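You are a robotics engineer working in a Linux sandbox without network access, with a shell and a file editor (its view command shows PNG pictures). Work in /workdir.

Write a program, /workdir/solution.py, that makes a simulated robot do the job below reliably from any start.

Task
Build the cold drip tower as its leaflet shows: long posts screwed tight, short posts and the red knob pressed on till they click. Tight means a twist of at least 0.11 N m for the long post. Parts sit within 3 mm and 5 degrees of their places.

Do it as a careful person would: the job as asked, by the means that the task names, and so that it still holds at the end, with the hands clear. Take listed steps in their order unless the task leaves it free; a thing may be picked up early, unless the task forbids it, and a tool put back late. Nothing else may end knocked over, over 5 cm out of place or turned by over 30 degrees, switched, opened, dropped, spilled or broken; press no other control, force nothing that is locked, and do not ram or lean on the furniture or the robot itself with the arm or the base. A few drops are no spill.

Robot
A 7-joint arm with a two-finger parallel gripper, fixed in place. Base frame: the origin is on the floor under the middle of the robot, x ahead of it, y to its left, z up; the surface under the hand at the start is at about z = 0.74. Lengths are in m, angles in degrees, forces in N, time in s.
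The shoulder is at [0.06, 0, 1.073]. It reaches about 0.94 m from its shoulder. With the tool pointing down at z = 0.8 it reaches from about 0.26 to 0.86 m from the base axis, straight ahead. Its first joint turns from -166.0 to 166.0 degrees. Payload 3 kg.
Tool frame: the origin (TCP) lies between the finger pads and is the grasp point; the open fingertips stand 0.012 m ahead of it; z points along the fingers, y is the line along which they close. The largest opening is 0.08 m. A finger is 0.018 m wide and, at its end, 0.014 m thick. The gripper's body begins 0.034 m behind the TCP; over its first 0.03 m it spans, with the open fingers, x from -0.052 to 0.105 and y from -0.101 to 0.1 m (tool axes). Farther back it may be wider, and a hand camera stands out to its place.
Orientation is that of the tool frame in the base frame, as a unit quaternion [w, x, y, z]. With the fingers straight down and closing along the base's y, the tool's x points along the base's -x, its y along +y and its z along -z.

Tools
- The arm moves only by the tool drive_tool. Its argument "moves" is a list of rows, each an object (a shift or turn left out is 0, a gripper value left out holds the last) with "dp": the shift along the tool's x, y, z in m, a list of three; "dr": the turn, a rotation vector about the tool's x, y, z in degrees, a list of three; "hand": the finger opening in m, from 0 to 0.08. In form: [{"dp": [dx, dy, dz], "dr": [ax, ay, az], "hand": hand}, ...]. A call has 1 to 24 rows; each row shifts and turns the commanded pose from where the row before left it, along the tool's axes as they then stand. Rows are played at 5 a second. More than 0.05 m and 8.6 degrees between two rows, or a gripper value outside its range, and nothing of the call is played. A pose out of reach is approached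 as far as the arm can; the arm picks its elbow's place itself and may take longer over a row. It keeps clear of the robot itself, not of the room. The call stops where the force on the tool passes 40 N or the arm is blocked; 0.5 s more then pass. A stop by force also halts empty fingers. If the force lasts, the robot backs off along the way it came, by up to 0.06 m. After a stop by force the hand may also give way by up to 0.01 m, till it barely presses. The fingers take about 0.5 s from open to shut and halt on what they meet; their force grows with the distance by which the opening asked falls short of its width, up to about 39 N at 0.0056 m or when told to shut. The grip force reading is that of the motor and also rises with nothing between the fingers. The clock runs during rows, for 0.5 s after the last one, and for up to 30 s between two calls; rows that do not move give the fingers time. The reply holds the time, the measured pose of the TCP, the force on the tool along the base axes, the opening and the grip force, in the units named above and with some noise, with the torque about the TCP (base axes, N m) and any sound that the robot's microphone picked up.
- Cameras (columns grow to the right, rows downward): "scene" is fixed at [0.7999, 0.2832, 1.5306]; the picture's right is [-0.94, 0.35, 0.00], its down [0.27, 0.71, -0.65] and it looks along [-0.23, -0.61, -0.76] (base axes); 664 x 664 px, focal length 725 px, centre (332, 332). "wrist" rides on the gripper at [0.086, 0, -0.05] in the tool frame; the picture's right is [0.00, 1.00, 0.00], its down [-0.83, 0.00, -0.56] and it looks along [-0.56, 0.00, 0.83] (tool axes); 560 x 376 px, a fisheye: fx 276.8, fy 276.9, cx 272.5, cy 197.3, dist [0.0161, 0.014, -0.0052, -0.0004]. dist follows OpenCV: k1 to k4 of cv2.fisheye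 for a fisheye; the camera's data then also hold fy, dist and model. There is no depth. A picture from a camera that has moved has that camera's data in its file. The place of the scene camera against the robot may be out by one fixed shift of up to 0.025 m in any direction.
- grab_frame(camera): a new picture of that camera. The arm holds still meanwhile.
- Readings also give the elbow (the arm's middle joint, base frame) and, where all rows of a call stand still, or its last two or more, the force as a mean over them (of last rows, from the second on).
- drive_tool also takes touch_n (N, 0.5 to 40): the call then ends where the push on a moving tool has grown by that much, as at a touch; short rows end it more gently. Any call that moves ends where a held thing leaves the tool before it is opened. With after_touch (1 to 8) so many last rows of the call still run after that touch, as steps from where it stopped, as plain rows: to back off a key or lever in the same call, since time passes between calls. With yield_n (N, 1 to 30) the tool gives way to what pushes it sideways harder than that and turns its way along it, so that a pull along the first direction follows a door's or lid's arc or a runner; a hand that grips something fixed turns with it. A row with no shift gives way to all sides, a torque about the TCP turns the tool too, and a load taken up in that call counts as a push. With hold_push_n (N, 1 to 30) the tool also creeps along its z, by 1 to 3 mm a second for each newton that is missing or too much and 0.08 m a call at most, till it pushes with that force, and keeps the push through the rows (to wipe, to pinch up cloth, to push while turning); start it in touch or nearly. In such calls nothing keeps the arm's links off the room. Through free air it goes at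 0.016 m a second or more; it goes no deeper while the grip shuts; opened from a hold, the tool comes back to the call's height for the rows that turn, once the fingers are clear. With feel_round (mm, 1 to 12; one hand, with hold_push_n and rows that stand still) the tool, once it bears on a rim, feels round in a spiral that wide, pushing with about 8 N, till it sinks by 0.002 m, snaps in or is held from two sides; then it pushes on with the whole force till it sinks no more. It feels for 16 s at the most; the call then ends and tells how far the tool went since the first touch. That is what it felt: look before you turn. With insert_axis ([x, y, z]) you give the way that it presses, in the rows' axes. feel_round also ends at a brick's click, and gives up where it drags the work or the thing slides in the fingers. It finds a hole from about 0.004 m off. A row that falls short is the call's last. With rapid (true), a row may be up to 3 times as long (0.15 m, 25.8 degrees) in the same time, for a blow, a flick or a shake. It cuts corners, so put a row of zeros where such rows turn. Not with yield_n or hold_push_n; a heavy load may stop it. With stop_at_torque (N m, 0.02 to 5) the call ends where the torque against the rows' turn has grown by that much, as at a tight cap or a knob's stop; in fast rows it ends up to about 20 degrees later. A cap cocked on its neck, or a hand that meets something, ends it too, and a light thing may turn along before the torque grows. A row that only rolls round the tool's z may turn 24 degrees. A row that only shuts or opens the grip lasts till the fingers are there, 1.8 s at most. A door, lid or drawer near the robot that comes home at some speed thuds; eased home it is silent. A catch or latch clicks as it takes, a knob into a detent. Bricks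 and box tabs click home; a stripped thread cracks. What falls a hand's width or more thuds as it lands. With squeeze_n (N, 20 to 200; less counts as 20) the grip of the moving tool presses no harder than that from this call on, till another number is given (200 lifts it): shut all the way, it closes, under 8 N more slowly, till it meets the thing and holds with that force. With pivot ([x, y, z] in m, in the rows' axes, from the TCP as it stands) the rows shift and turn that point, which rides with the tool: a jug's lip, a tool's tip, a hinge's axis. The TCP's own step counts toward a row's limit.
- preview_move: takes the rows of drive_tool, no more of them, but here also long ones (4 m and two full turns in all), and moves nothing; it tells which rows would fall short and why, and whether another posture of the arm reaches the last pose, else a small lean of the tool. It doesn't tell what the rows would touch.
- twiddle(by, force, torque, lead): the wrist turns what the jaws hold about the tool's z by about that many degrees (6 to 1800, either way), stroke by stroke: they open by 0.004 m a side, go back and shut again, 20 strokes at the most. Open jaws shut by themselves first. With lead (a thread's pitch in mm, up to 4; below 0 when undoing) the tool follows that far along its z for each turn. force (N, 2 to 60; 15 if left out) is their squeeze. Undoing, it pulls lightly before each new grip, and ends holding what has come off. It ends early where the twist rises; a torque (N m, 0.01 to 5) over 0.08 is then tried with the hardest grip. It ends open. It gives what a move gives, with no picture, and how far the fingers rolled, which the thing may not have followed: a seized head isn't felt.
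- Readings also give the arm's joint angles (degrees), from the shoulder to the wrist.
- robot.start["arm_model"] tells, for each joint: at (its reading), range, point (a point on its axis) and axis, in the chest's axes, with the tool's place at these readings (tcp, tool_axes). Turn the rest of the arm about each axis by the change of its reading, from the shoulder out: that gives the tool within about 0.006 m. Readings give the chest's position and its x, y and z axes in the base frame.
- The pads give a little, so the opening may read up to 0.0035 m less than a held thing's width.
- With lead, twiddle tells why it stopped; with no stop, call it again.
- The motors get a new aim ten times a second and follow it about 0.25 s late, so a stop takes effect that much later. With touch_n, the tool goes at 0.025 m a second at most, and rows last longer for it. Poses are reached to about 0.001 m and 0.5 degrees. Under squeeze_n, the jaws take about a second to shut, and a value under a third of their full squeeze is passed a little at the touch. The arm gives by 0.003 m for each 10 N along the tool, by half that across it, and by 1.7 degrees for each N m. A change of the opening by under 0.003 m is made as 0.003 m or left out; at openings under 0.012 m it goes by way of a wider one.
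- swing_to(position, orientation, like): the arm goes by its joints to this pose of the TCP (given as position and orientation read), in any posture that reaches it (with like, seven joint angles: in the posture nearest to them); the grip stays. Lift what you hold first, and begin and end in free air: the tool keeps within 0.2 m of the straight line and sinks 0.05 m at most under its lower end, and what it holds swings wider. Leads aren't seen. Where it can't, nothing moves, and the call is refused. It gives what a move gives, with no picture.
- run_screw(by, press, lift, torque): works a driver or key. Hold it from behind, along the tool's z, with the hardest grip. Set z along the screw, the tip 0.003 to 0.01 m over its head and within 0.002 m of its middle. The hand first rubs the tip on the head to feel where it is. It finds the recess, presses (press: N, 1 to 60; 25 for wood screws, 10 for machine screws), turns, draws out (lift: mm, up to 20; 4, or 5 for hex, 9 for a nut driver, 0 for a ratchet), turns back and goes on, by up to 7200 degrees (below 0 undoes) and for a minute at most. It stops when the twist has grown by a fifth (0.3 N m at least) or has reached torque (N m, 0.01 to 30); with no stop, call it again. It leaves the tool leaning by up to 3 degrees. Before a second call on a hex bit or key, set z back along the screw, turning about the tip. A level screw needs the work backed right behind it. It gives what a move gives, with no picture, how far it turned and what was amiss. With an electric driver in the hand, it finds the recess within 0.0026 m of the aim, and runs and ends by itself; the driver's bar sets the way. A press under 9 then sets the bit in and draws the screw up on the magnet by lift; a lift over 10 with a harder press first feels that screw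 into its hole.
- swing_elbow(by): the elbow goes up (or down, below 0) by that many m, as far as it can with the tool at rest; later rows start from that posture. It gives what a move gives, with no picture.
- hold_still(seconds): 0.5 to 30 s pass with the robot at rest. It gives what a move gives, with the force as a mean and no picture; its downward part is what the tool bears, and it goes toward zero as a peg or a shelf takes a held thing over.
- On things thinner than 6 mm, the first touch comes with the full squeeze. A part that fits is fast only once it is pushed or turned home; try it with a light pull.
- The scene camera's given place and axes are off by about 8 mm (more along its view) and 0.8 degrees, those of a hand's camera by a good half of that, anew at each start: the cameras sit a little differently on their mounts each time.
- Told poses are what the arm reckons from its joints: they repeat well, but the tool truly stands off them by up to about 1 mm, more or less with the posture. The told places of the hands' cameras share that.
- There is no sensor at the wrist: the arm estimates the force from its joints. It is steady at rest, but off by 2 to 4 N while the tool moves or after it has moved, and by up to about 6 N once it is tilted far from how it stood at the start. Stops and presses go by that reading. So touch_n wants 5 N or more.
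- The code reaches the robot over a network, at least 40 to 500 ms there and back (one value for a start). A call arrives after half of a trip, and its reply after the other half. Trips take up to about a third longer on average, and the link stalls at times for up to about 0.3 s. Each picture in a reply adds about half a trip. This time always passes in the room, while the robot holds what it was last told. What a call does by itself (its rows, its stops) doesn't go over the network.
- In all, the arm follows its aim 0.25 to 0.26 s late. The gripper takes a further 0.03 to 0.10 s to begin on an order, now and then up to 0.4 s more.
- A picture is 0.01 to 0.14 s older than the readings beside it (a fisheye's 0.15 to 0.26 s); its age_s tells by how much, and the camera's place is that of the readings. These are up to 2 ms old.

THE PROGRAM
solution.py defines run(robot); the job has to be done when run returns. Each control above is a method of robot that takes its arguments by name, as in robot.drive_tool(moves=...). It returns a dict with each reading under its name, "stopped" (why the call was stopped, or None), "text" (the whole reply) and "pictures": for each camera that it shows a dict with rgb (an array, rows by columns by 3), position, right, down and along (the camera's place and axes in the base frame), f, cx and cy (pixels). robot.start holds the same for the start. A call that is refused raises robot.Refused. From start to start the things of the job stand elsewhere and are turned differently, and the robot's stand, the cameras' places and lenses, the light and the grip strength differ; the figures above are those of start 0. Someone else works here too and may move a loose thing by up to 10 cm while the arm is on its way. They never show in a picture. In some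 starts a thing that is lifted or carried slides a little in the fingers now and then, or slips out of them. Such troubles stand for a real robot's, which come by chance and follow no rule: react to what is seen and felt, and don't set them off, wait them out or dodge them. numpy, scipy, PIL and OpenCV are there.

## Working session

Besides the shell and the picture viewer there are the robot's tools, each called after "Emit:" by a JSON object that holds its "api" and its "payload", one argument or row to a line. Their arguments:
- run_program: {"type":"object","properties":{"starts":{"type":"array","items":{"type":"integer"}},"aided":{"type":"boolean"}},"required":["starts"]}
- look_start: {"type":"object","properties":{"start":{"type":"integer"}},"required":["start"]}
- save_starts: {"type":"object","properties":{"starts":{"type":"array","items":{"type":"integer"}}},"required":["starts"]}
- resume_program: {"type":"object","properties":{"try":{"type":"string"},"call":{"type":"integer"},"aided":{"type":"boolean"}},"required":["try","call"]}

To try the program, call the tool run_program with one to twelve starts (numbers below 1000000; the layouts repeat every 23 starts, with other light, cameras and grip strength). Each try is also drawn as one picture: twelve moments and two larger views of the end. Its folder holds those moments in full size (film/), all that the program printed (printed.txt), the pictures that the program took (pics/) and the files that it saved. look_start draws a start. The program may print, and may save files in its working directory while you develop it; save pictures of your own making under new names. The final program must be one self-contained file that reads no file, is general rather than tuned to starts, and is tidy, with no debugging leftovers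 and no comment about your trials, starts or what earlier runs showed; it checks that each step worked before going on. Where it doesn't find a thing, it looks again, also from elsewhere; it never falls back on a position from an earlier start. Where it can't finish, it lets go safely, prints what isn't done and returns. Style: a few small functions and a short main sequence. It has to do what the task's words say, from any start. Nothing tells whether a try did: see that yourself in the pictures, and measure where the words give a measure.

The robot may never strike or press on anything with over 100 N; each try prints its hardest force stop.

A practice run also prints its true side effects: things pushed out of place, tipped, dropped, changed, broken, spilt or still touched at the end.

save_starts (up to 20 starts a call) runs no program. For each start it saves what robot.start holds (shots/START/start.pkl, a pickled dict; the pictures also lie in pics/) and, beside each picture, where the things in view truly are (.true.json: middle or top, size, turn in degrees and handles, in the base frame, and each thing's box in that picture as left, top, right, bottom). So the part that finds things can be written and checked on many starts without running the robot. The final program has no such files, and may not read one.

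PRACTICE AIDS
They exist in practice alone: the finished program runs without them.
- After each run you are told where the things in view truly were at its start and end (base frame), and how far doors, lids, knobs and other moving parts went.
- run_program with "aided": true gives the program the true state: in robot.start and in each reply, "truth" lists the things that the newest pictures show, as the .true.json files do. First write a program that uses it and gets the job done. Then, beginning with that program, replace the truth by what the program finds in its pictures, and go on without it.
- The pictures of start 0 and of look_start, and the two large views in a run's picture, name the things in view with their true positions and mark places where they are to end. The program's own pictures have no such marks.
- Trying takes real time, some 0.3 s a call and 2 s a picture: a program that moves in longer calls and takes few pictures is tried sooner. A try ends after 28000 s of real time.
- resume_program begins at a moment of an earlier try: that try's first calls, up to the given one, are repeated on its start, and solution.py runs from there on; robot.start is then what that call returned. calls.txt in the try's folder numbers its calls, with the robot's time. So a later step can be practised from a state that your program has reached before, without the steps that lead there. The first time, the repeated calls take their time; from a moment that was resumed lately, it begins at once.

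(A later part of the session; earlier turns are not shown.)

```bash
cd /workdir && wc -l src/*.py && cat src/a_model.py src/b_see.py
```

```text
  205 src/a_model.py
  235 src/b_see.py
  174 src/c_find.py
  173 src/d_arm.py
  312 src/e_job.py
  225 src/f_build.py
 1324 total
"""Builds the cold drip tower of the leaflet.

Lengths are in mm and angles in degrees, except where they pass to or from the robot.
"""
from collections import Counter, namedtuple
from functools import cached_property
from itertools import combinations, product

import cv2
import numpy as np
from scipy.ndimage import maximum_filter1d
from scipy.optimize import least_squares
from scipy.spatial.transform import Rotation

TABLE = 740.0
LEVEL, UP = np.eye(3)[:2], np.eye(3)[2]
SHOULDER = np.array([60.0, 0.0, 1073.0])


class Trouble(Exception):
    """A step did not work."""


# ---------------------------------------------------------------- shapes

Solid = namedtuple("Solid", "round hx hy z0 z1 x y")
Ring = namedtuple("Ring", "r z x y", defaults=(0, 0))


def cyl(r, z0, z1, x=0, y=0):
    return Solid(True, r, r, z0, z1, x, y)


def box(hx, hy, z0, z1, x=0, y=0):
    return Solid(False, hx, hy, z0, z1, x, y)


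def corners(d):
    return [(d, d), (-d, d), (-d, -d), (d, -d)]


LONG_AT, SHORT_AT = corners(51), corners(33)

# Each kind of part: its solids, and further circles that show on it. The origin is under its middle.
SHAPES = {
    "base": ([box(68, 68, 6, 22), box(70, 70, 0, 6), cyl(33, 22, 36)] + [cyl(2.5, 22, 33, *c) for c in LONG_AT],
             [Ring(29, 36)]),
    "coaster": ([cyl(27.3, 0, 8)], []),
    "carafe": ([cyl(27, 0, 44), cyl(21, 56, 60)], [Ring(18.5, 60)]),
    "collar": ([cyl(23, 6, 15), cyl(17, 0, 6)], []),
    "long post": ([cyl(11, 0, 105), cyl(4.2, 105, 118)], []),
    "large shelf": ([box(65, 65, 0, 10)] + [cyl(2.8, 10, 21, *c) for c in SHORT_AT],
                    [Ring(23.2, 10)] + [Ring(4.9, 10, *c) for c in LONG_AT]),
    "amber glass": ([cyl(27.1, 20, 56), cyl(22, 0, 20)], [Ring(24.3, 56)]),
    "filter": ([cyl(18.2, 0, 5), cyl(3.9, 5, 43)], []),
    "spreader": ([cyl(27.1, 6, 15), cyl(22.6, 0, 6)], [Ring(24, 15)]),
    "short post": ([cyl(7.6, 0, 64), cyl(3.2, 64, 77)], []),
    "small shelf": ([box(44, 44, 0, 10)], [Ring(21.2, 10)] + [Ring(4, 10, *c) for c in SHORT_AT]),
    "blue glass": ([cyl(29, 16, 56), cyl(20, 0, 16)], [Ring(26.6, 56)]),
    "rod": ([cyl(3.6, 4, 71), cyl(1.5, 0, 4)], []),
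    "lid": ([cyl(28.9, 6, 14), cyl(24.2, 0, 6)], [Ring(4.3, 14)]),
    "knob": ([cyl(10, 0, 14), cyl(8.5, 14, 16)], []),
    "stand": ([box(20, 20, 0, 5), cyl(10.6, 5, 26)], []),
}
ROUNDED = {("carafe", 44), ("carafe", 56), ("rod", 4), ("knob", 14)}


def turn(vector):
    return Rotation.from_rotvec(vector, degrees=True).as_matrix()


def turn_between(a, b):
    """The rotation vector that takes axes a to axes b, in the axes a."""
    return Rotation.from_matrix(a.T @ b).as_rotvec(degrees=True)


def heading(v):
    return float(np.degrees(np.arctan2(v[1], v[0])))


def azimuth(p):
    return heading(p[:2] - SHOULDER[:2])


def polar(angle, r, z):
    return turn(UP * angle) @ [r, 0, z] + SHOULDER * [1, 1, 0]


def length(v):
    return np.linalg.norm(v, axis=-1)


class Thing:
    """A rigid shape at a place."""

    def __init__(self, kind, pos, rot=None, solids=None):
        self.kind, self.pos = kind, np.array(pos, float)
        self.rot = np.eye(3) if rot is None else rot
        self.solids, self.rings = SHAPES.get(kind, (solids, []))
        self.round = self.solids[0].round

    def at(self, pos, rot=None):
        return Thing(self.kind, pos, self.rot if rot is None else rot, self.solids)

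    def take_place(self, other):
        self.pos, self.rot = other.pos, other.rot

    def moved_with(self, old, new):
        """Carried along by something that goes from the old place to the new one."""
        spin = new.rot @ old.rot.T
        return self.at(new.pos + spin @ (self.pos - old.pos), spin @ self.rot)

    def world(self, points):
        return np.asarray(points, float) @ self.rot.T + self.pos

    def local(self, points):
        return (points - self.pos) @ self.rot

    @property
    def height(self):
        return max(s.z1 for s in self.solids)

    @property
    def radius(self):
        return self.solids[0].hx * (1 if self.round else 1.42)

    @property
    def middle(self):
        return self.world(UP * self.height / 2)

    @property
    def lean(self):
        return float(np.degrees(np.arccos(np.clip(self.rot[2, 2], -1, 1))))

    def nudged(self, step):
        """Shifted by step[:3] and turned about its middle by step[3:]."""
        spin = turn(step[3:])
        return self.at(self.middle + spin @ (self.pos - self.middle) + step[:3], spin @ self.rot)

    def distance(self, points):
        """How far the points are from the shape; below zero inside it."""
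        p, best = self.local(points), np.inf
        for s in self.solids:
            x, y = abs(p[..., 0] - s.x), abs(p[..., 1] - s.y)
            gaps = [np.hypot(x, y) - s.hx] if s.round else [x - s.hx, y - s.hy]
            gaps = np.array(gaps + [np.maximum(s.z0 - p[..., 2], p[..., 2] - s.z1)])
            outside = np.sqrt((np.maximum(gaps, 0) ** 2).sum(0))
            best = np.minimum(best, outside + np.minimum(gaps.max(0), 0))
        return best

    def hides(self, eye, points, margin):
        """Which points the shape, grown by the margin, hides from the eye."""
        start = self.local(eye)
        way = self.local(points) - start + 1e-9
        hidden = np.zeros(way.shape[:-1], bool)
        for s in self.solids:
            low = np.array([s.x - s.hx, s.y - s.hy, s.z0]) - margin
            high = np.array([s.x + s.hx, s.y + s.hy, s.z1]) + margin
            a, b = (low - start) / way, (high - start) / way
            enter, leave = np.minimum(a, b).max(-1), np.maximum(a, b).min(-1)
            if s.round:
                off = start[:2] - (s.x, s.y)
                flat = (way[..., :2] ** 2).sum(-1)
                mid = -(way[..., :2] @ off) / flat
                half = np.sqrt(np.maximum(mid ** 2 - (off @ off - (s.hx + margin) ** 2) / flat, 0))
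                enter, leave = np.maximum(enter, mid - half), np.minimum(leave, mid + half)
            hidden |= np.maximum(enter, 0) < np.minimum(leave, 1)
        return hidden

    def curves(self, eye, spacing):
        """The edges and outlines as seen from the eye: chains of points in the thing's own axes."""
        def line(a, b):
            return np.linspace(a, b, int(length(np.subtract(a, b)) / spacing) + 2)

        def circle(r, z, x, y):
            a = np.linspace(0, 2 * np.pi, max(9, int(6.3 * r / spacing)))
            return np.c_[x + r * np.cos(a), y + r * np.sin(a), z + 0 * a]

        eye, chains = self.local(eye), [circle(*ring) for ring in self.rings]
        for s in self.solids:
            if s.round:
                chains += [circle(s.hx, z, s.x, s.y) for z in (s.z0, s.z1) if (self.kind, z) not in ROUNDED]
                off = eye[:2] - (s.x, s.y)
                spread = np.arccos(min(1, s.hx / (length(off) + 1e-9)))
                for a in np.arctan2(off[1], off[0]) + np.array([-spread, spread]):
                    x, y = s.x + s.hx * np.cos(a), s.y + s.hx * np.sin(a)
                    chains.append(line((x, y, s.z0), (x, y, s.z1)))
            else:
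                for z, (i, (u, v)) in product((s.z0, s.z1), enumerate(corners(1))):
                    a, b = corners(1)[i - 1]
                    chains.append(line((s.x + u * s.hx, s.y + v * s.hy, z), (s.x + a * s.hx, s.y + b * s.hy, z)))
        return chains


FITTINGS = [box(12, 15, -88, -51, -41), box(19, 14, -76, -40, 87), box(25, 7, -100, -66, 55), cyl(55, -260, -110)]


def hand_shape(opening):
    """The gripper's body and its fingers, in the tool's axes."""
    solids = [box(20, 101, -62, -35), box(31, 103, -110, -62)]
    for side in (-1, 1):
        y = side * opening / 2
        solids += [box(9.5, 7, -10, 12, 0, y + side * 7), box(10.5, 7, -20, -10, 0, y + side * 14),
                   box(10.5, 7, -35, -20, 0, y + side * 19)]
    return solids


# ---------------------------------------------------------------- pictures

def sample(image, uv):
    """The image's values at the pixel places uv, of any shape."""
    flat = uv.reshape(-1, 2).astype(np.float32)
    padded = np.resize(flat, (len(flat) // 1024 + 1, 1024, 2))
    values = cv2.remap(image, padded, None, cv2.INTER_LINEAR, borderMode=cv2.BORDER_REPLICATE)
    return values.reshape(-1, *image.shape[2:])[:len(flat)].reshape(uv.shape[:-1] + image.shape[2:])


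def edge_flow(tone, grain=None):
    """At each pixel, the direction of the edge as a vector of twice its angle; short where the edge is faint."""
    gx, gy = (cv2.Sobel(tone, cv2.CV_32F, i, 1 - i) / 8 for i in (1, 0))
    xx, xy, yy = (np.einsum("ijk,ijk->ij", a, b) for a, b in ((gx, gx), (gx, gy), (gy, gy)))
    grain = grain or float(np.sqrt(np.median(xx + yy))) + 0.004
    return np.dstack([xx - yy, 2 * xy]) / (xx + yy + (2.5 * grain) ** 2)[..., None]


class View:
    """A picture of the wrist camera, with where the camera and the hand stood."""

    def __init__(self, picture, tool, tool_axes, opening):
        self.rgb = np.asarray(picture["rgb"], np.uint8)
        self.focal = np.array([picture["f"], picture["fy"]])
        self.centre = np.array([picture["cx"], picture["cy"]])
        self.lens = np.r_[np.asarray(picture["dist"], float)[::-1], 1.0]
        self.eye = np.array(picture["position"]) * 1000
        self.axes = Rotation.from_matrix(np.c_[picture["right"], picture["down"], picture["along"]]).as_matrix()
        self.hand = Thing("hand", tool, tool_axes, hand_shape(opening))
        self.tone = np.log(cv2.GaussianBlur(self.rgb.astype(np.float32), (0, 0), 0.7) + 25)
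        middle = self.tone[20:-60:3, 60:-60:3].reshape(-1, 3)
        greyest = np.argsort(np.ptp(middle, axis=1))[:len(middle) // 4]
        grey = np.ptp(middle - np.median(middle[greyest], 0), axis=1) < 0.06
        self.tone -= np.median(middle[grey] - middle[grey, 1:2], 0) + np.median(middle[grey, 1])
        self.flow = edge_flow(self.tone)

    def correct(self, error):
        """Shifts and turns the camera in its own axes; a seventh number raises it."""
        self.eye, self.axes = self.eye + self.axes @ error[:3] + UP * sum(error[6:]), self.axes @ turn(error[3:6])

    def project(self, points):
        q = (points - self.eye) @ self.axes
        r = np.hypot(q[..., 0], q[..., 1]) + 1e-9
        angle = np.arctan2(r, q[..., 2])
        return self.centre + self.focal * q[..., :2] * (angle * np.polyval(self.lens, np.minimum(angle, 1.4) ** 2) / r)[..., None]

    def rays(self, uv):
        """Unit rays through pixels, in the camera's axes."""
        m = (uv - self.centre) / self.focal
        angle = r = length(m) + 1e-9
        for _ in range(5):
            angle = r / np.polyval(self.lens, angle ** 2)
        return np.concatenate([m * (np.sin(angle) / r)[..., None], np.cos(angle)[..., None]], -1)

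    def inside(self, uv):
        size = np.array(self.rgb.shape[1::-1])
        return (uv > 4).all(-1) & (uv < size - 5).all(-1) & (length((uv - self.centre) / self.focal) < 1.07)

    @cached_property
    def open_area(self):
        """A picture that is 1 where the lens shows something other than the hand."""
        uv = np.dstack(np.meshgrid(*map(np.arange, self.rgb.shape[1::-1])))[::4, ::4] + 1.5
        clear = self.inside(uv) & ~self.hand.hides(self.eye, self.eye + 200 * self.rays(uv) @ self.axes.T, 4)
        return cv2.resize(clear.astype(np.float32), None, fx=4, fy=4)

    def sees(self, points, others):
        """Which of the points show in the picture, past the hand and the other things."""
        seen = self.inside(self.project(points))
        for other in [self.hand] + list(others):
            if seen.any():
                seen[seen] = ~other.hides(self.eye, points[seen], 0.6 if other is self.hand else -0.2)
        return seen

    def outline(self, thing, others, spacing=3.0):
        """The thing's visible edge points in its own axes, and their normals in the picture."""
        if (thing.middle - self.eye) @ self.axes[:, 2] < 0.25 * length(thing.middle - self.eye):
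            return np.zeros((0, 3)), np.zeros((0, 2))
        step = spacing * length(thing.middle - self.eye) / self.focal[0]
        chains = thing.curves(self.eye, step)
        starts, own = np.vstack([c[:-1] for c in chains]), np.vstack([c[1:] for c in chains])
        ahead = np.vstack([np.vstack([c[2:], c[1] if length(c[0] - c[-1]) < 1e-6 else c[-1]]) for c in chains])
        points = thing.world(own)
        along = self.project(thing.world(ahead)) - self.project(thing.world(starts))
        seen = self.sees(points, [thing] + others) & (length(along) > 0.8)
        self.ids = np.concatenate([[i] * (len(c) - 1) for i, c in enumerate(chains)])[seen]  #DEV
        along = along[seen] / length(along[seen])[:, None]
        return own[seen], np.c_[-along[:, 1], along[:, 0]]

    def edge_offsets(self, uv, normals, reach):
        """How far along each normal the nearest clear edge lies, and how clear it is (0 to 1)."""
        steps = np.arange(-reach - 2, reach + 2.1, 0.5)
        tones = sample(self.tone, uv[:, None] + steps[:, None] * normals[:, None])
        slope = length(tones[:, 2:] - tones[:, :-2])
        left, mid, right, steps = slope[:, :-2], slope[:, 1:-1], slope[:, 2:], steps[2:-2]
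        peaks = np.sqrt(mid) * ((mid >= left) & (mid > right)) * np.exp(-(steps / reach) ** 2)
        best = np.arange(len(uv)), peaks.argmax(1)
        a, b, c = left[best], mid[best], right[best]
        offsets = steps[best[1]] + np.clip(0.25 * (c - a) / (2 * b - a - c + 1e-9), -0.25, 0.25)
        agree = self.agreement(uv + offsets[:, None] * normals, normals)
        return offsets, np.clip(agree, 0, 1) * (peaks[best] > 0)

    def agreement(self, uv, normals):
        """Near 1 where the picture has an edge across the normal; 0 on average elsewhere."""
        x, y = normals[..., 0], normals[..., 1]
        flow = sample(self.flow, uv)
        return flow[..., 0] * (x * x - y * y) + flow[..., 1] * 2 * x * y


Fit = namedtuple("Fit", "thing score count")
FLAT = (30, 30, 0.01, 0.01, 0.01, 20)


def lattice(reach, step, *axes):
    """Shifts up to the reach along each of the axes."""
    span = np.arange(-(reach // step), reach // step + 1) * step
    return np.array(list(product(span, repeat=len(axes)))) @ axes


def slide(guesses, views, others, shifts):
    """Of the guesses, each with any of the shifts, the one whose outline best meets the edges of the pictures."""
    best = -np.inf, guesses[0]
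    for guess in guesses:
        total, count = np.zeros(len(shifts)), 20
        for view in views:
            own, normals = view.outline(guess, others, 5.0)
            if len(own):
                total += view.agreement(view.project(guess.world(own) + shifts[:, None]), normals).sum(1)
                count += len(own)
        if total.max() / count > best[0] and total.any():
            best = total.max() / count, guess.at(guess.pos + shifts[total.argmax()])
    return best[1]


def edge_rows(thing, view, others, reach):
    """One row for each edge point: how it moves with the thing (6), how far off it is, how clear it is."""
    own, normals = view.outline(thing, others)
    if not len(own):
        return np.zeros((0, 8))
    uv = view.project(thing.world(own))
    slopes = np.column_stack([((view.project(thing.nudged(step).world(own)) - uv) * normals).sum(1) / 0.05
                              for step in np.eye(6) * 0.05])
    if thing.round:
        slopes[:, 3:] -= np.outer(slopes[:, 3:] @ thing.rot[:, 2], thing.rot[:, 2])
    return np.column_stack([slopes, *view.edge_offsets(uv, normals, reach)])


def solve(slopes, offsets, clear, freedom, moved, scale):
    """A robust least-squares step, held back by the freedom of each unknown."""
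    step, prior = np.zeros(len(moved)), np.diag(1 / np.square(freedom, dtype=float))
    for _ in range(4):
        weights = clear / (1 + ((offsets - slopes @ step) / scale) ** 2)
        step = np.linalg.solve(slopes.T * weights @ slopes + prior, slopes.T @ (weights * offsets) - prior @ moved)
    return step


def refine(thing, views, others, freedom=FLAT, reaches=(3, 2.5, 2, 1.5, 1.5)):
    """Fits the thing's outline to the edges. The freedom tells how far it may shift and turn."""
    moved = np.zeros(6)
    for reach in reaches:
        rows = np.vstack([edge_rows(thing, view, others, reach) for view in views] + [np.zeros((0, 8))])
        if not len(rows):
            return Fit(thing, 0.0, 0)
        slopes, offsets, clear = rows[:, :6], rows[:, 6], rows[:, 7]
        step = solve(slopes, offsets, clear, freedom, moved, 0.35 * reach)
        thing, moved = thing.nudged(step), moved + step
    return Fit(thing, float(np.mean(clear * np.exp(-(offsets - slopes @ step) ** 2))), len(rows))


# ---------------------------------------------------------------- the camera's mounting

def match_features(views):
    """Pairs of rays to the same spot: the two views' numbers and the two rays in the camera's axes."""
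    sift, found, pairs = cv2.SIFT_create(contrastThreshold=0.015), [], []
    for view in views:
        spots, marks = sift.detectAndCompute(cv2.cvtColor(view.rgb, cv2.COLOR_RGB2GRAY), None)
        uv = np.array([spot.pt for spot in spots]) - 0.25
        keep = sample(view.open_area, uv) > 0.99
        found.append((view.rays(uv[keep]), marks[keep]))
    for i, j in combinations(range(len(views)), 2):
        for near in cv2.BFMatcher().knnMatch(found[i][1], found[j][1], k=2):
            if len(near) == 2 and near[0].distance < 0.75 * near[1].distance:
                pairs.append(np.r_[i, j, found[i][0][near[0].queryIdx], found[j][0][near[0].trainIdx]])
    return np.array(pairs)


def intersect(views, pairs, error):
    """Where the paired rays meet, by how many pixels they miss, and whether they meet plausibly."""
    axes = np.array([view.axes for view in views])
    eyes, axes = np.array([view.eye for view in views]) + axes @ error[:3], axes @ turn(error[3:])
    i, j = pairs[:, :2].astype(int).T
    a, b = np.einsum("nij,nj->ni", axes[i], pairs[:, 2:5]), np.einsum("nij,nj->ni", axes[j], pairs[:, 5:])
    gap, normal = eyes[j] - eyes[i], np.cross(a, b)
    sine = length(normal) + 1e-9
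    s, t = ((np.cross(gap, ray) * normal).sum(1) / sine ** 2 for ray in (b, a))
    points = eyes[i] + a * s[:, None]
    miss = (gap * normal).sum(1) / sine / np.hypot(s, t) * views[0].focal[0]
    return points, miss, (np.minimum(s, t) > 110) & (s < 800) & (sine > 0.12) & (points[:, 2] > TABLE - 40)


def error_from_features(views, pairs):
    """The camera's shift and turn on its mount, roughly."""
    error = np.zeros(6)
    _, miss, sound = intersect(views, pairs, error)
    pairs = pairs[sound & (abs(miss) < 20)]
    for scale in (4, 1, 0.4):
        error = least_squares(lambda e: np.r_[intersect(views, pairs, e)[1], e[:3] / 40], error,
                              loss="cauchy", f_scale=scale).x
    return error


def error_from_edges(views, things, reach):
    """What is left of the camera's error, from one fit of all things in all views."""
    blocks, size = [], 7 + 6 * len(views) + 3 * len(things)
    for (i, view), (j, thing) in product(enumerate(views), enumerate(things)):
        rows = edge_rows(thing, view, neighbours(thing, things), reach)
        lever = np.cross(thing.middle - view.eye, view.axes.T).T * np.pi / 180
        block = np.zeros((len(rows), size + 2))
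        block[:, :6] = np.c_[-rows[:, :3] @ view.axes, rows[:, :3] @ lever - rows[:, 3:6] @ view.axes]
        block[:, 6] = -rows[:, 2]
        block[:, 7 + 6 * i:13 + 6 * i] = block[:, :6]
        block[:, 7 + 6 * len(views) + 3 * j + np.arange(3)] = rows[:, [0, 1, 5]]
        block[:, size:] = rows[:, 6:]
        blocks.append(block)
    rows = np.vstack(blocks)
    freedom = [9] * 7 + [0.15, 0.15, 0.15, 0.015, 0.015, 0.015] * len(views) + [5] * (3 * len(things))
    step = solve(rows[:, :size], rows[:, size], rows[:, -1] / 4, freedom, np.zeros(size), 0.35 * reach)
    for thing, (x, y, yaw) in zip(things, step[7 + 6 * len(views):].reshape(-1, 3)):
        thing.take_place(thing.nudged(np.r_[x, y, 0, 0, 0, yaw]))
    return step[:7]


def neighbours(thing, things):
    return [t for t in things if t is not thing and length(t.pos[:2] - thing.pos[:2]) < 110 + t.radius + thing.radius]
```

```bash
cd /workdir && cat src/c_find.py src/d_arm.py
```

```text
# ---------------------------------------------------------------- finding the parts

# Colours against the table's, as logarithms: the ranges of red over green, blue over green, and green.
WALNUT = (0.10, 0.28), (-0.24, -0.06), (-0.85, -0.05)
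BEECH = (0.15, 0.26), (-0.38, -0.24), (-0.60, 0.05)
PALE = (0.14, 0.25), (-0.36, -0.23), (-0.15, 0.40)
BRASS = (0.10, 0.25), (-0.75, -0.24), (-0.70, 0.30)
AMBER = (0.22, 0.45), (-0.45, -0.22), (-0.75, -0.30)
GREEN = (-0.50, -0.14), (-0.30, -0.08), (-0.45, 0.20)
BLUE = (-0.35, -0.12), (0.13, 0.38), (-0.60, 0.00)
RED = (0.55, 1.30), (-0.15, 0.15), (-1.20, -0.20)
BLACK = (-0.05, 0.05), (-0.04, 0.07), (-1.50, -0.60)
WHITE = (-0.03, 0.04), (-0.04, 0.06), (0.22, 0.80)
STEEL = (-0.03, 0.03), (0.0, 0.07), (-0.70, 0.80)
GREY = (-0.03, 0.04), (-0.04, 0.04), (-0.35, 0.30)
TAPE = (0.10, 0.24), (-0.90, -0.40), (-0.05, 0.45)
CLEAR = (-0.10, -0.045), (-0.05, 0.0), (-0.15, 0.25)

# How each kind shows: how many there are, the colour, the heights and radii between which it lies, a clear rim.
Look = namedtuple("Look", "count colour heights inner outer rim")
LOOKS = {
    "base": Look(1, WALNUT, [15], 42, 62, Ring(33, 36)),
    "large shelf": Look(1, WALNUT, [8], 26, 62, Ring(23, 8)),
    "small shelf": Look(1, WALNUT, [8], 24, 42, Ring(21, 8)),
    "long post": Look(4, BEECH, [15, 56, 95], 0, 8, None),
    "short post": Look(4, BLACK, [8, 36, 56], 0, 5, None),
    "rod": Look(1, BRASS, [42, 56, 68], 0, 2, None),
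    "knob": Look(1, RED, [8], 0, 8, None),
    "amber glass": Look(1, AMBER, [36], 0, 22, Ring(27, 56)),
    "blue glass": Look(1, BLUE, [36], 0, 24, Ring(29, 56)),
    "collar": Look(1, GREEN, [15], 6, 20, Ring(23, 15)),
    "lid": Look(1, PALE, [15], 8, 26, Ring(29, 15)),
    "coaster": Look(1, PALE, [8], 0, 25, Ring(27, 8)),
    "filter": Look(1, WHITE, [4], 8, 16, Ring(18, 4)),
    "spreader": Look(1, STEEL, [15], 0, 24, Ring(26.5, 15)),
    "carafe": Look(1, CLEAR, [36], 0, 22, Ring(20, 60)),
    "stand": Look(0, STEEL, [4], 12, 18, None),
}
ROD_FOOT = 6.0


def likeness(tones, colour):
    """How well the tones agree with a colour, from 0 to 1."""
    red, green, blue = np.moveaxis(tones, -1, 0)
    off = sum(((value - np.clip(value, *span)) / width) ** 2 for value, span, width
              in zip((red - green, blue - green, green), colour, (0.03, 0.03, 0.1)))
    return 1 / (1 + off * off)


class Overhead:
    """The pictures, laid out on level planes over a square of the table."""
    STEP = 2.5

    def __init__(self, views, centre, reach):
        span = np.arange(-reach, reach + 1, self.STEP)
        self.grid = np.dstack(np.meshgrid(span + centre[0], span + centre[1], TABLE)).astype(np.float32)
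        self.views, self.layers = views, {}

    def mean(self, height, measure):
        """The mean over the views of a measure of their tones on the plane at that height."""
        if height not in self.layers:
            self.layers[height] = [self.lay_out(view, self.grid + np.float32(UP * height)) for view in self.views]
        layers = self.layers[height]
        return (sum(np.atleast_3d(measure(tones)) * weight for tones, weight in layers)
                / (sum(weight for _, weight in layers) + 0.15))

    @staticmethod
    def lay_out(view, points):
        uv = view.project(points)
        weight = sample(view.open_area, uv) * np.minimum(1, (330 / length(points - view.eye)) ** 4)
        return sample(view.tone, uv), weight[..., None].astype(np.float32)

    def candidates(self, kind):
        """Things of that kind at the places that look most like it, the best first."""
        look, span = LOOKS[kind], np.arange(-26, 27) * self.STEP
        x, y = np.meshgrid(span, span)
        r = np.hypot(x, y) + 1e-6
        disc = (r >= look.inner) & (r <= look.outer + 1)
        colour = np.mean([self.mean(z, lambda tones: likeness(tones, look.colour)) for z in look.heights], 0)
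        around = abs(r - look.outer - 9) < 3
        score = cv2.filter2D(colour, -1, disc / disc.sum() - (0 if look.rim else around / around.sum()))
        if look.rim:
            ring = np.exp(-((r - look.rim.r) / 2) ** 2)
            flow = self.mean(look.rim.z, lambda tones: edge_flow(tones, 0.012))
            score *= sum(cv2.filter2D(flow[..., i], -1, ring * k / r ** 2 / ring.sum())
                         for i, k in enumerate((x * x - y * y, 2 * x * y))) + 0.05
        peaks = score * (score >= cv2.dilate(score, np.ones((13, 13))))
        best = np.argsort(-peaks, axis=None)[:30]
        return [Thing(kind, p + UP * ROD_FOOT * (kind == "rod")) for p in self.grid.reshape(-1, 3)[best]]


def colour_match(thing, views, others):
    """How well the pictures show the thing's colour where it should be, from 0 to 1."""
    look = LOOKS[thing.kind]
    steps = np.arange(40)
    r = np.sqrt(np.linspace(look.inner ** 2, look.outer ** 2, 40))
    heights = np.minimum(np.resize(look.heights, 40), thing.height - 1)
    points, values = thing.world(np.c_[r * np.cos(2.4 * steps), r * np.sin(2.4 * steps), heights]), [[0]]
    for view in views:
        values.append(likeness(sample(view.tone, view.project(points)), look.colour)[view.sees(points, others)])
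    return float(np.concatenate(values).mean())


def examine(guess, views, others, reach=4, swing=45):
    """Fits a thing that stands near the guess; the score weighs both its edges and its colour."""
    views = sorted((v for v in views if v.sees(guess.middle[None], []).any()), key=lambda v: length(v.eye - guess.middle))[:5]
    others = neighbours(guess, others)
    turns = lattice(0 if guess.round else swing, 130 / guess.radius, UP)
    guesses = [guess.nudged(np.r_[0, 0, 0, spin]) for spin in turns]
    fit = refine(slide(guesses, views[:3], others, lattice(reach, 1.2, *LEVEL)), views, others)
    return Fit(fit.thing, fit.score * min(1, 1.5 * colour_match(fit.thing, views, others)), fit.count)


def overlap(a, b):
    return length(a.pos[:2] - b.pos[:2]) < a.solids[0].hx + b.solids[0].hx - 3


def find(kinds, overhead, known):
    """The best fits for the kinds listed (a kind may come more than once) that keep clear of the known things."""
    fits, found, wanted = [], [], list(kinds)
    for kind in dict.fromkeys(kinds):
        guesses = [g for g in overhead.candidates(kind) if not any(overlap(g, k) for k in known)]
        fits += [examine(guess, overhead.views, known) for guess in guesses[:LOOKS[kind].count + 4]]
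    find.fits = fits  #DEV
    for fit in sorted(fits, key=lambda f: -f.score):
        taken = known + [f.thing for f in found]
        if fit.thing.kind in wanted and not any(overlap(fit.thing, other) for other in taken):
            wanted.remove(fit.thing.kind)
            found.append(fit)
    return found


def find_leaflet(points):
    """The leaning leaflet and its prop, as a fan of sheets, from the spots printed on its front."""
    lean, best = 30.0, np.zeros(len(points), bool)
    for yaw in azimuth(np.median(points, 0)) + np.arange(-70, 70.0):
        depth = points @ turn(UP * yaw) @ turn([0, lean, 0])[:, 0]
        on = abs(depth - np.median(depth)) < 4
        if on.sum() > best.sum():
            best, facing = on, turn(UP * yaw)
    if best.sum() < 30:
        raise Trouble("the leaflet is not to be seen")
    x, y, z = (points[best] @ facing).T
    left, right = np.percentile(y, [0.4, 99.6])
    ridge = facing @ [np.median(x + (TABLE + 265 - z) * np.tan(np.radians(lean))), (left + right) / 2, TABLE + 265]
    half = 218 + max(0, 390 - right + left) / 2
    return [Thing("leaflet", ridge, facing @ turn([0, angle, 0]), [box(2, half, -306, 0)]) for angle in (lean, 15, 0)]


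class Patches:
    """Marked patches of the table, taken as solid up to a height."""

    def __init__(self, overhead, marked, height):
        marked = cv2.morphologyEx(marked.astype(np.uint8), cv2.MORPH_OPEN, np.ones((5, 5)))
        self.gaps = cv2.distanceTransform(1 - marked, cv2.DIST_L2, 5) * overhead.STEP
        self.corner, self.top = overhead.grid[0, 0, :2], TABLE + height

    def distance(self, points):
        gaps = sample(self.gaps, (points[..., :2] - self.corner) / Overhead.STEP)
        return np.maximum(gaps, points[..., 2] - self.top)


def find_clutter(overhead, things):
    """Apart from the known things: where the table is not seen to be bare, and where something tall stands on it."""
    def bare(tones):
        return likeness(tones, GREY) * np.exp(-cv2.blur(length(edge_flow(tones, 0.02)), (7, 7)) / 0.25)

    gaps = np.min([thing.distance(overhead.grid + UP * 20) for thing in things], 0)
    low, high, seen, tape = (overhead.mean(z, measure)[..., 0] for z, measure in (
        (4, bare), (56, bare), (56, np.ones_like), (4, lambda tones: cv2.blur(likeness(tones, TAPE), (15, 15)))))
    return (Patches(overhead, (gaps > 30) & (low < 0.25), 20),
            Patches(overhead, (gaps > 55) & (seen > 0.4) & (tape < 0.1) & (np.maximum(high, low) < 0.15 * seen), 65))


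# ---------------------------------------------------------------- the arm

Pose = namedtuple("Pose", "pos rot")
DOWN = np.diag([-1.0, 1.0, -1.0])
CAMERA, CAMERA_AXIS = np.array([86.0, 0.0, -50.0]), np.array([-0.56, 0.0, 0.83])


def frame(yaw, tilt=0.0):
    """Tool axes: pointing down, turned by yaw, then tilted so that the camera's side rises."""
    return turn(UP * yaw) @ DOWN @ turn([0, tilt, 0])


def raised(pose, by):
    return Pose(pose.pos + UP * by, pose.rot)


def tilt_of(pose):
    return float(np.degrees(np.arccos(np.clip(-pose.rot[2, 2], -1, 1))))


def to_coordinates(pose):
    """A pose as azimuth, reach, height, roll and two leans. Straight lines in these suit the arm's joints."""
    angle = azimuth(pose.pos)
    roll, *leans = Rotation.from_matrix(turn(UP * -angle) @ pose.rot @ DOWN).as_euler("zyx", degrees=True)
    return np.r_[angle, length(pose.pos[:2] - SHOULDER[:2]), pose.pos[2], (roll + 135) % 360 - 135, leans]


def from_coordinates(c):
    return Pose(polar(*c[:3]), turn(UP * c[0]) @ Rotation.from_euler("zyx", c[3:], degrees=True).as_matrix() @ DOWN)


def way_between(a, b, step):
    """Poses that lead from a to b, at most a step and 7.5 degrees apart."""
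    p, q = to_coordinates(a), to_coordinates(b)
    d = q - p
    shift = length([np.radians(d[0]) * max(p[1], q[1]), d[1], d[2]])
    spin = np.hypot(abs(d[0] + d[3]) + abs(d[0]) / 2, 1.3 * length(d[4:]))
    count = int(max(shift / step, spin / 7.5)) + 1
    return [from_coordinates(p + d * (i + 1) / count) for i in range(count)]


class Arm:
    """The robot, with its latest readings."""

    def __init__(self, robot):
        self.robot, self.camera_errors = robot, []
        self.note(robot.start)

    def note(self, reply):
        w, x, y, z = reply["orientation"]
        self.pose = Pose(np.array(reply["position"]) * 1000, Rotation.from_quat([x, y, z, w]).as_matrix())
        self.width, self.reply = reply["grip_width"] * 1000, reply

    def call(self, control, **arguments):
        try:
            self.note(getattr(self.robot, control)(**arguments))
        except self.robot.Refused as refusal:
            raise Trouble(f"the robot refused a move ({refusal})") from refusal
        log_call(self, control, arguments)  #DEV

    def follow(self, way, **options):
        """Drives through the poses; tells whether it came to their end."""
        for first in range(0, len(way), 24):
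            poses = [self.pose] + way[first:first + 24]
            rows = [{"dp": (a.rot.T @ (b.pos - a.pos) / 1000).round(6).tolist(),
                     "dr": turn_between(a.rot, b.rot).round(3).tolist()} for a, b in zip(poses, poses[1:])]
            self.call("drive_tool", moves=rows, **options)
            if self.reply["stopped"] or length(self.pose.pos - poses[-1].pos) > 8:
                return False
        return True

    def move(self, *poses, step=35.0, still=0):
        """Drives through free air by way of the poses."""
        way = [pose for a, b in zip((self.pose,) + poses, poses) for pose in way_between(a, b, step)]
        if not self.follow(way + way[-1:] * still):
            raise Trouble(f"the arm did not get through ({self.reply['stopped'] or 'out of reach'})")

    def feel_to(self, pose, force=6.0):
        """Goes slowly toward the pose, and stops at a touch."""
        self.follow(way_between(self.pose, pose, max(2.0, length(pose.pos - self.pose.pos) / 23)), touch_n=force)

    def jaws(self, opening):
        self.call("drive_tool", moves=[{"hand": float(np.clip(opening, 0, 80)) / 1000}, {}], squeeze_n=60)

    def look(self):
        view = View(self.robot.grab_frame(camera="wrist")["pictures"]["wrist"], *self.pose, self.width)
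        for error in self.camera_errors:
            view.correct(error)
        log_view(view)  #DEV
        return view


# ---------------------------------------------------------------- keeping clear

def skin(solids, spacing):
    """Points on the faces of the solids."""
    points = []
    for s in solids:
        spans = [np.linspace(-1, 1, int(size / spacing) + 2) for size in (2 * s.hx, 2 * s.hy, s.z1 - s.z0)]
        p = np.array([p for p in product(*spans) if max(map(abs, p)) == 1])
        if s.round:
            p[:, :2] *= (abs(p[:, :2]).max(1) / (length(p[:, :2]) + 1e-9))[:, None]
        points.append(p * [s.hx, s.hy, (s.z1 - s.z0) / 2] + [s.x, s.y, (s.z0 + s.z1) / 2])
    return np.vstack(points)


def hand_points(opening):
    solids = hand_shape(opening)
    return np.vstack([skin(solids[:2] + FITTINGS, 17), skin(solids[2:], 9)])


def wrist_place(pose):
    flange = pose.pos - 210 * pose.rot[:, 2]
    outward = np.cross(pose.rot[:, 2], np.cross(flange - SHOULDER, pose.rot[:, 2]))
    return flange - 88 * outward / length(outward)


def reachable(pose):
    return 230 < length(wrist_place(pose) - SHOULDER) < 709 and -106 < to_coordinates(pose)[3] < 196


def clearance(poses, points, obstacles):
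    """For each pose, the least gap between the obstacles and the points (in the tool's axes) or the forearm."""
    hands = np.array([points @ pose.rot.T + pose.pos for pose in poses])
    wrists = np.array([wrist_place(pose) for pose in poses])[:, None]
    forearms = wrists + np.linspace(0, 0.5, 7)[:, None] * (SHOULDER + UP * 100 - wrists)
    gaps = np.full(len(poses), 99.0)
    for obstacle in obstacles:
        gaps = np.minimum(gaps, obstacle.distance(forearms).min(1) - 75)
        near = obstacle.distance(hands[:, ::12]).min(1) < 90
        if near.any():
            gaps[near] = np.minimum(gaps[near], obstacle.distance(hands[near]).min(1))
    return gaps


def best_pose(poses, points, obstacles, least, roll=45.0):
    """Of the poses that the hand can come down to, the one with most room, least lean and a roll near the given one."""
    poses = [p for p in poses if reachable(p) and reachable(raised(p, 60))
             and (points @ p.rot[2]).min() + p.pos[2] > TABLE - 2]
    if not poses:
        return None
    gaps = np.min([clearance([raised(p, by) for p in poses], points, obstacles) for by in (0, 30, 70, 130)], 0)
    c = np.array([to_coordinates(p) for p in poses])
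    merit = np.minimum(gaps, 16) - 0.012 * abs(c[:, 3] - roll) - 0.15 * length(c[:, 4:]) - 100 * (gaps < least)
    best_pose.gap = gaps[merit.argmax()]  #DEV
    return poses[merit.argmax()] if gaps.max() >= least else None


def within_reach(pose):
    """The pose, drawn toward the robot as far as it takes."""
    c = to_coordinates(pose)
    while length(wrist_place(from_coordinates(c)) - SHOULDER) > 709:
        c[1] -= 4
    return from_coordinates(c)


def route(start, goal, points, obstacles, floor):
    """A way from start to goal that keeps above the floor and rises over what stands between them."""
    across = [start] + way_between(start, goal, 25)
    heights = np.r_[start.pos[2], [min(start.pos[2], goal.pos[2])] * (len(across) - 2), goal.pos[2]].clip(floor)

    def lifted(i):
        return within_reach(raised(across[i], heights[i] - across[i].pos[2]))

    tight = np.arange(1, len(across) - 1)
    while len(tight) and heights.max() < TABLE + 450:
        tight = tight[clearance([lifted(i) for i in tight], points, obstacles) < 22]
        heights[tight] += 15
    heights = maximum_filter1d(heights, 3)
    heights = np.minimum(np.maximum.accumulate(heights), np.maximum.accumulate(heights[::-1])[::-1])
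    return [lifted(i) for i in range(len(across))] + [goal]
```

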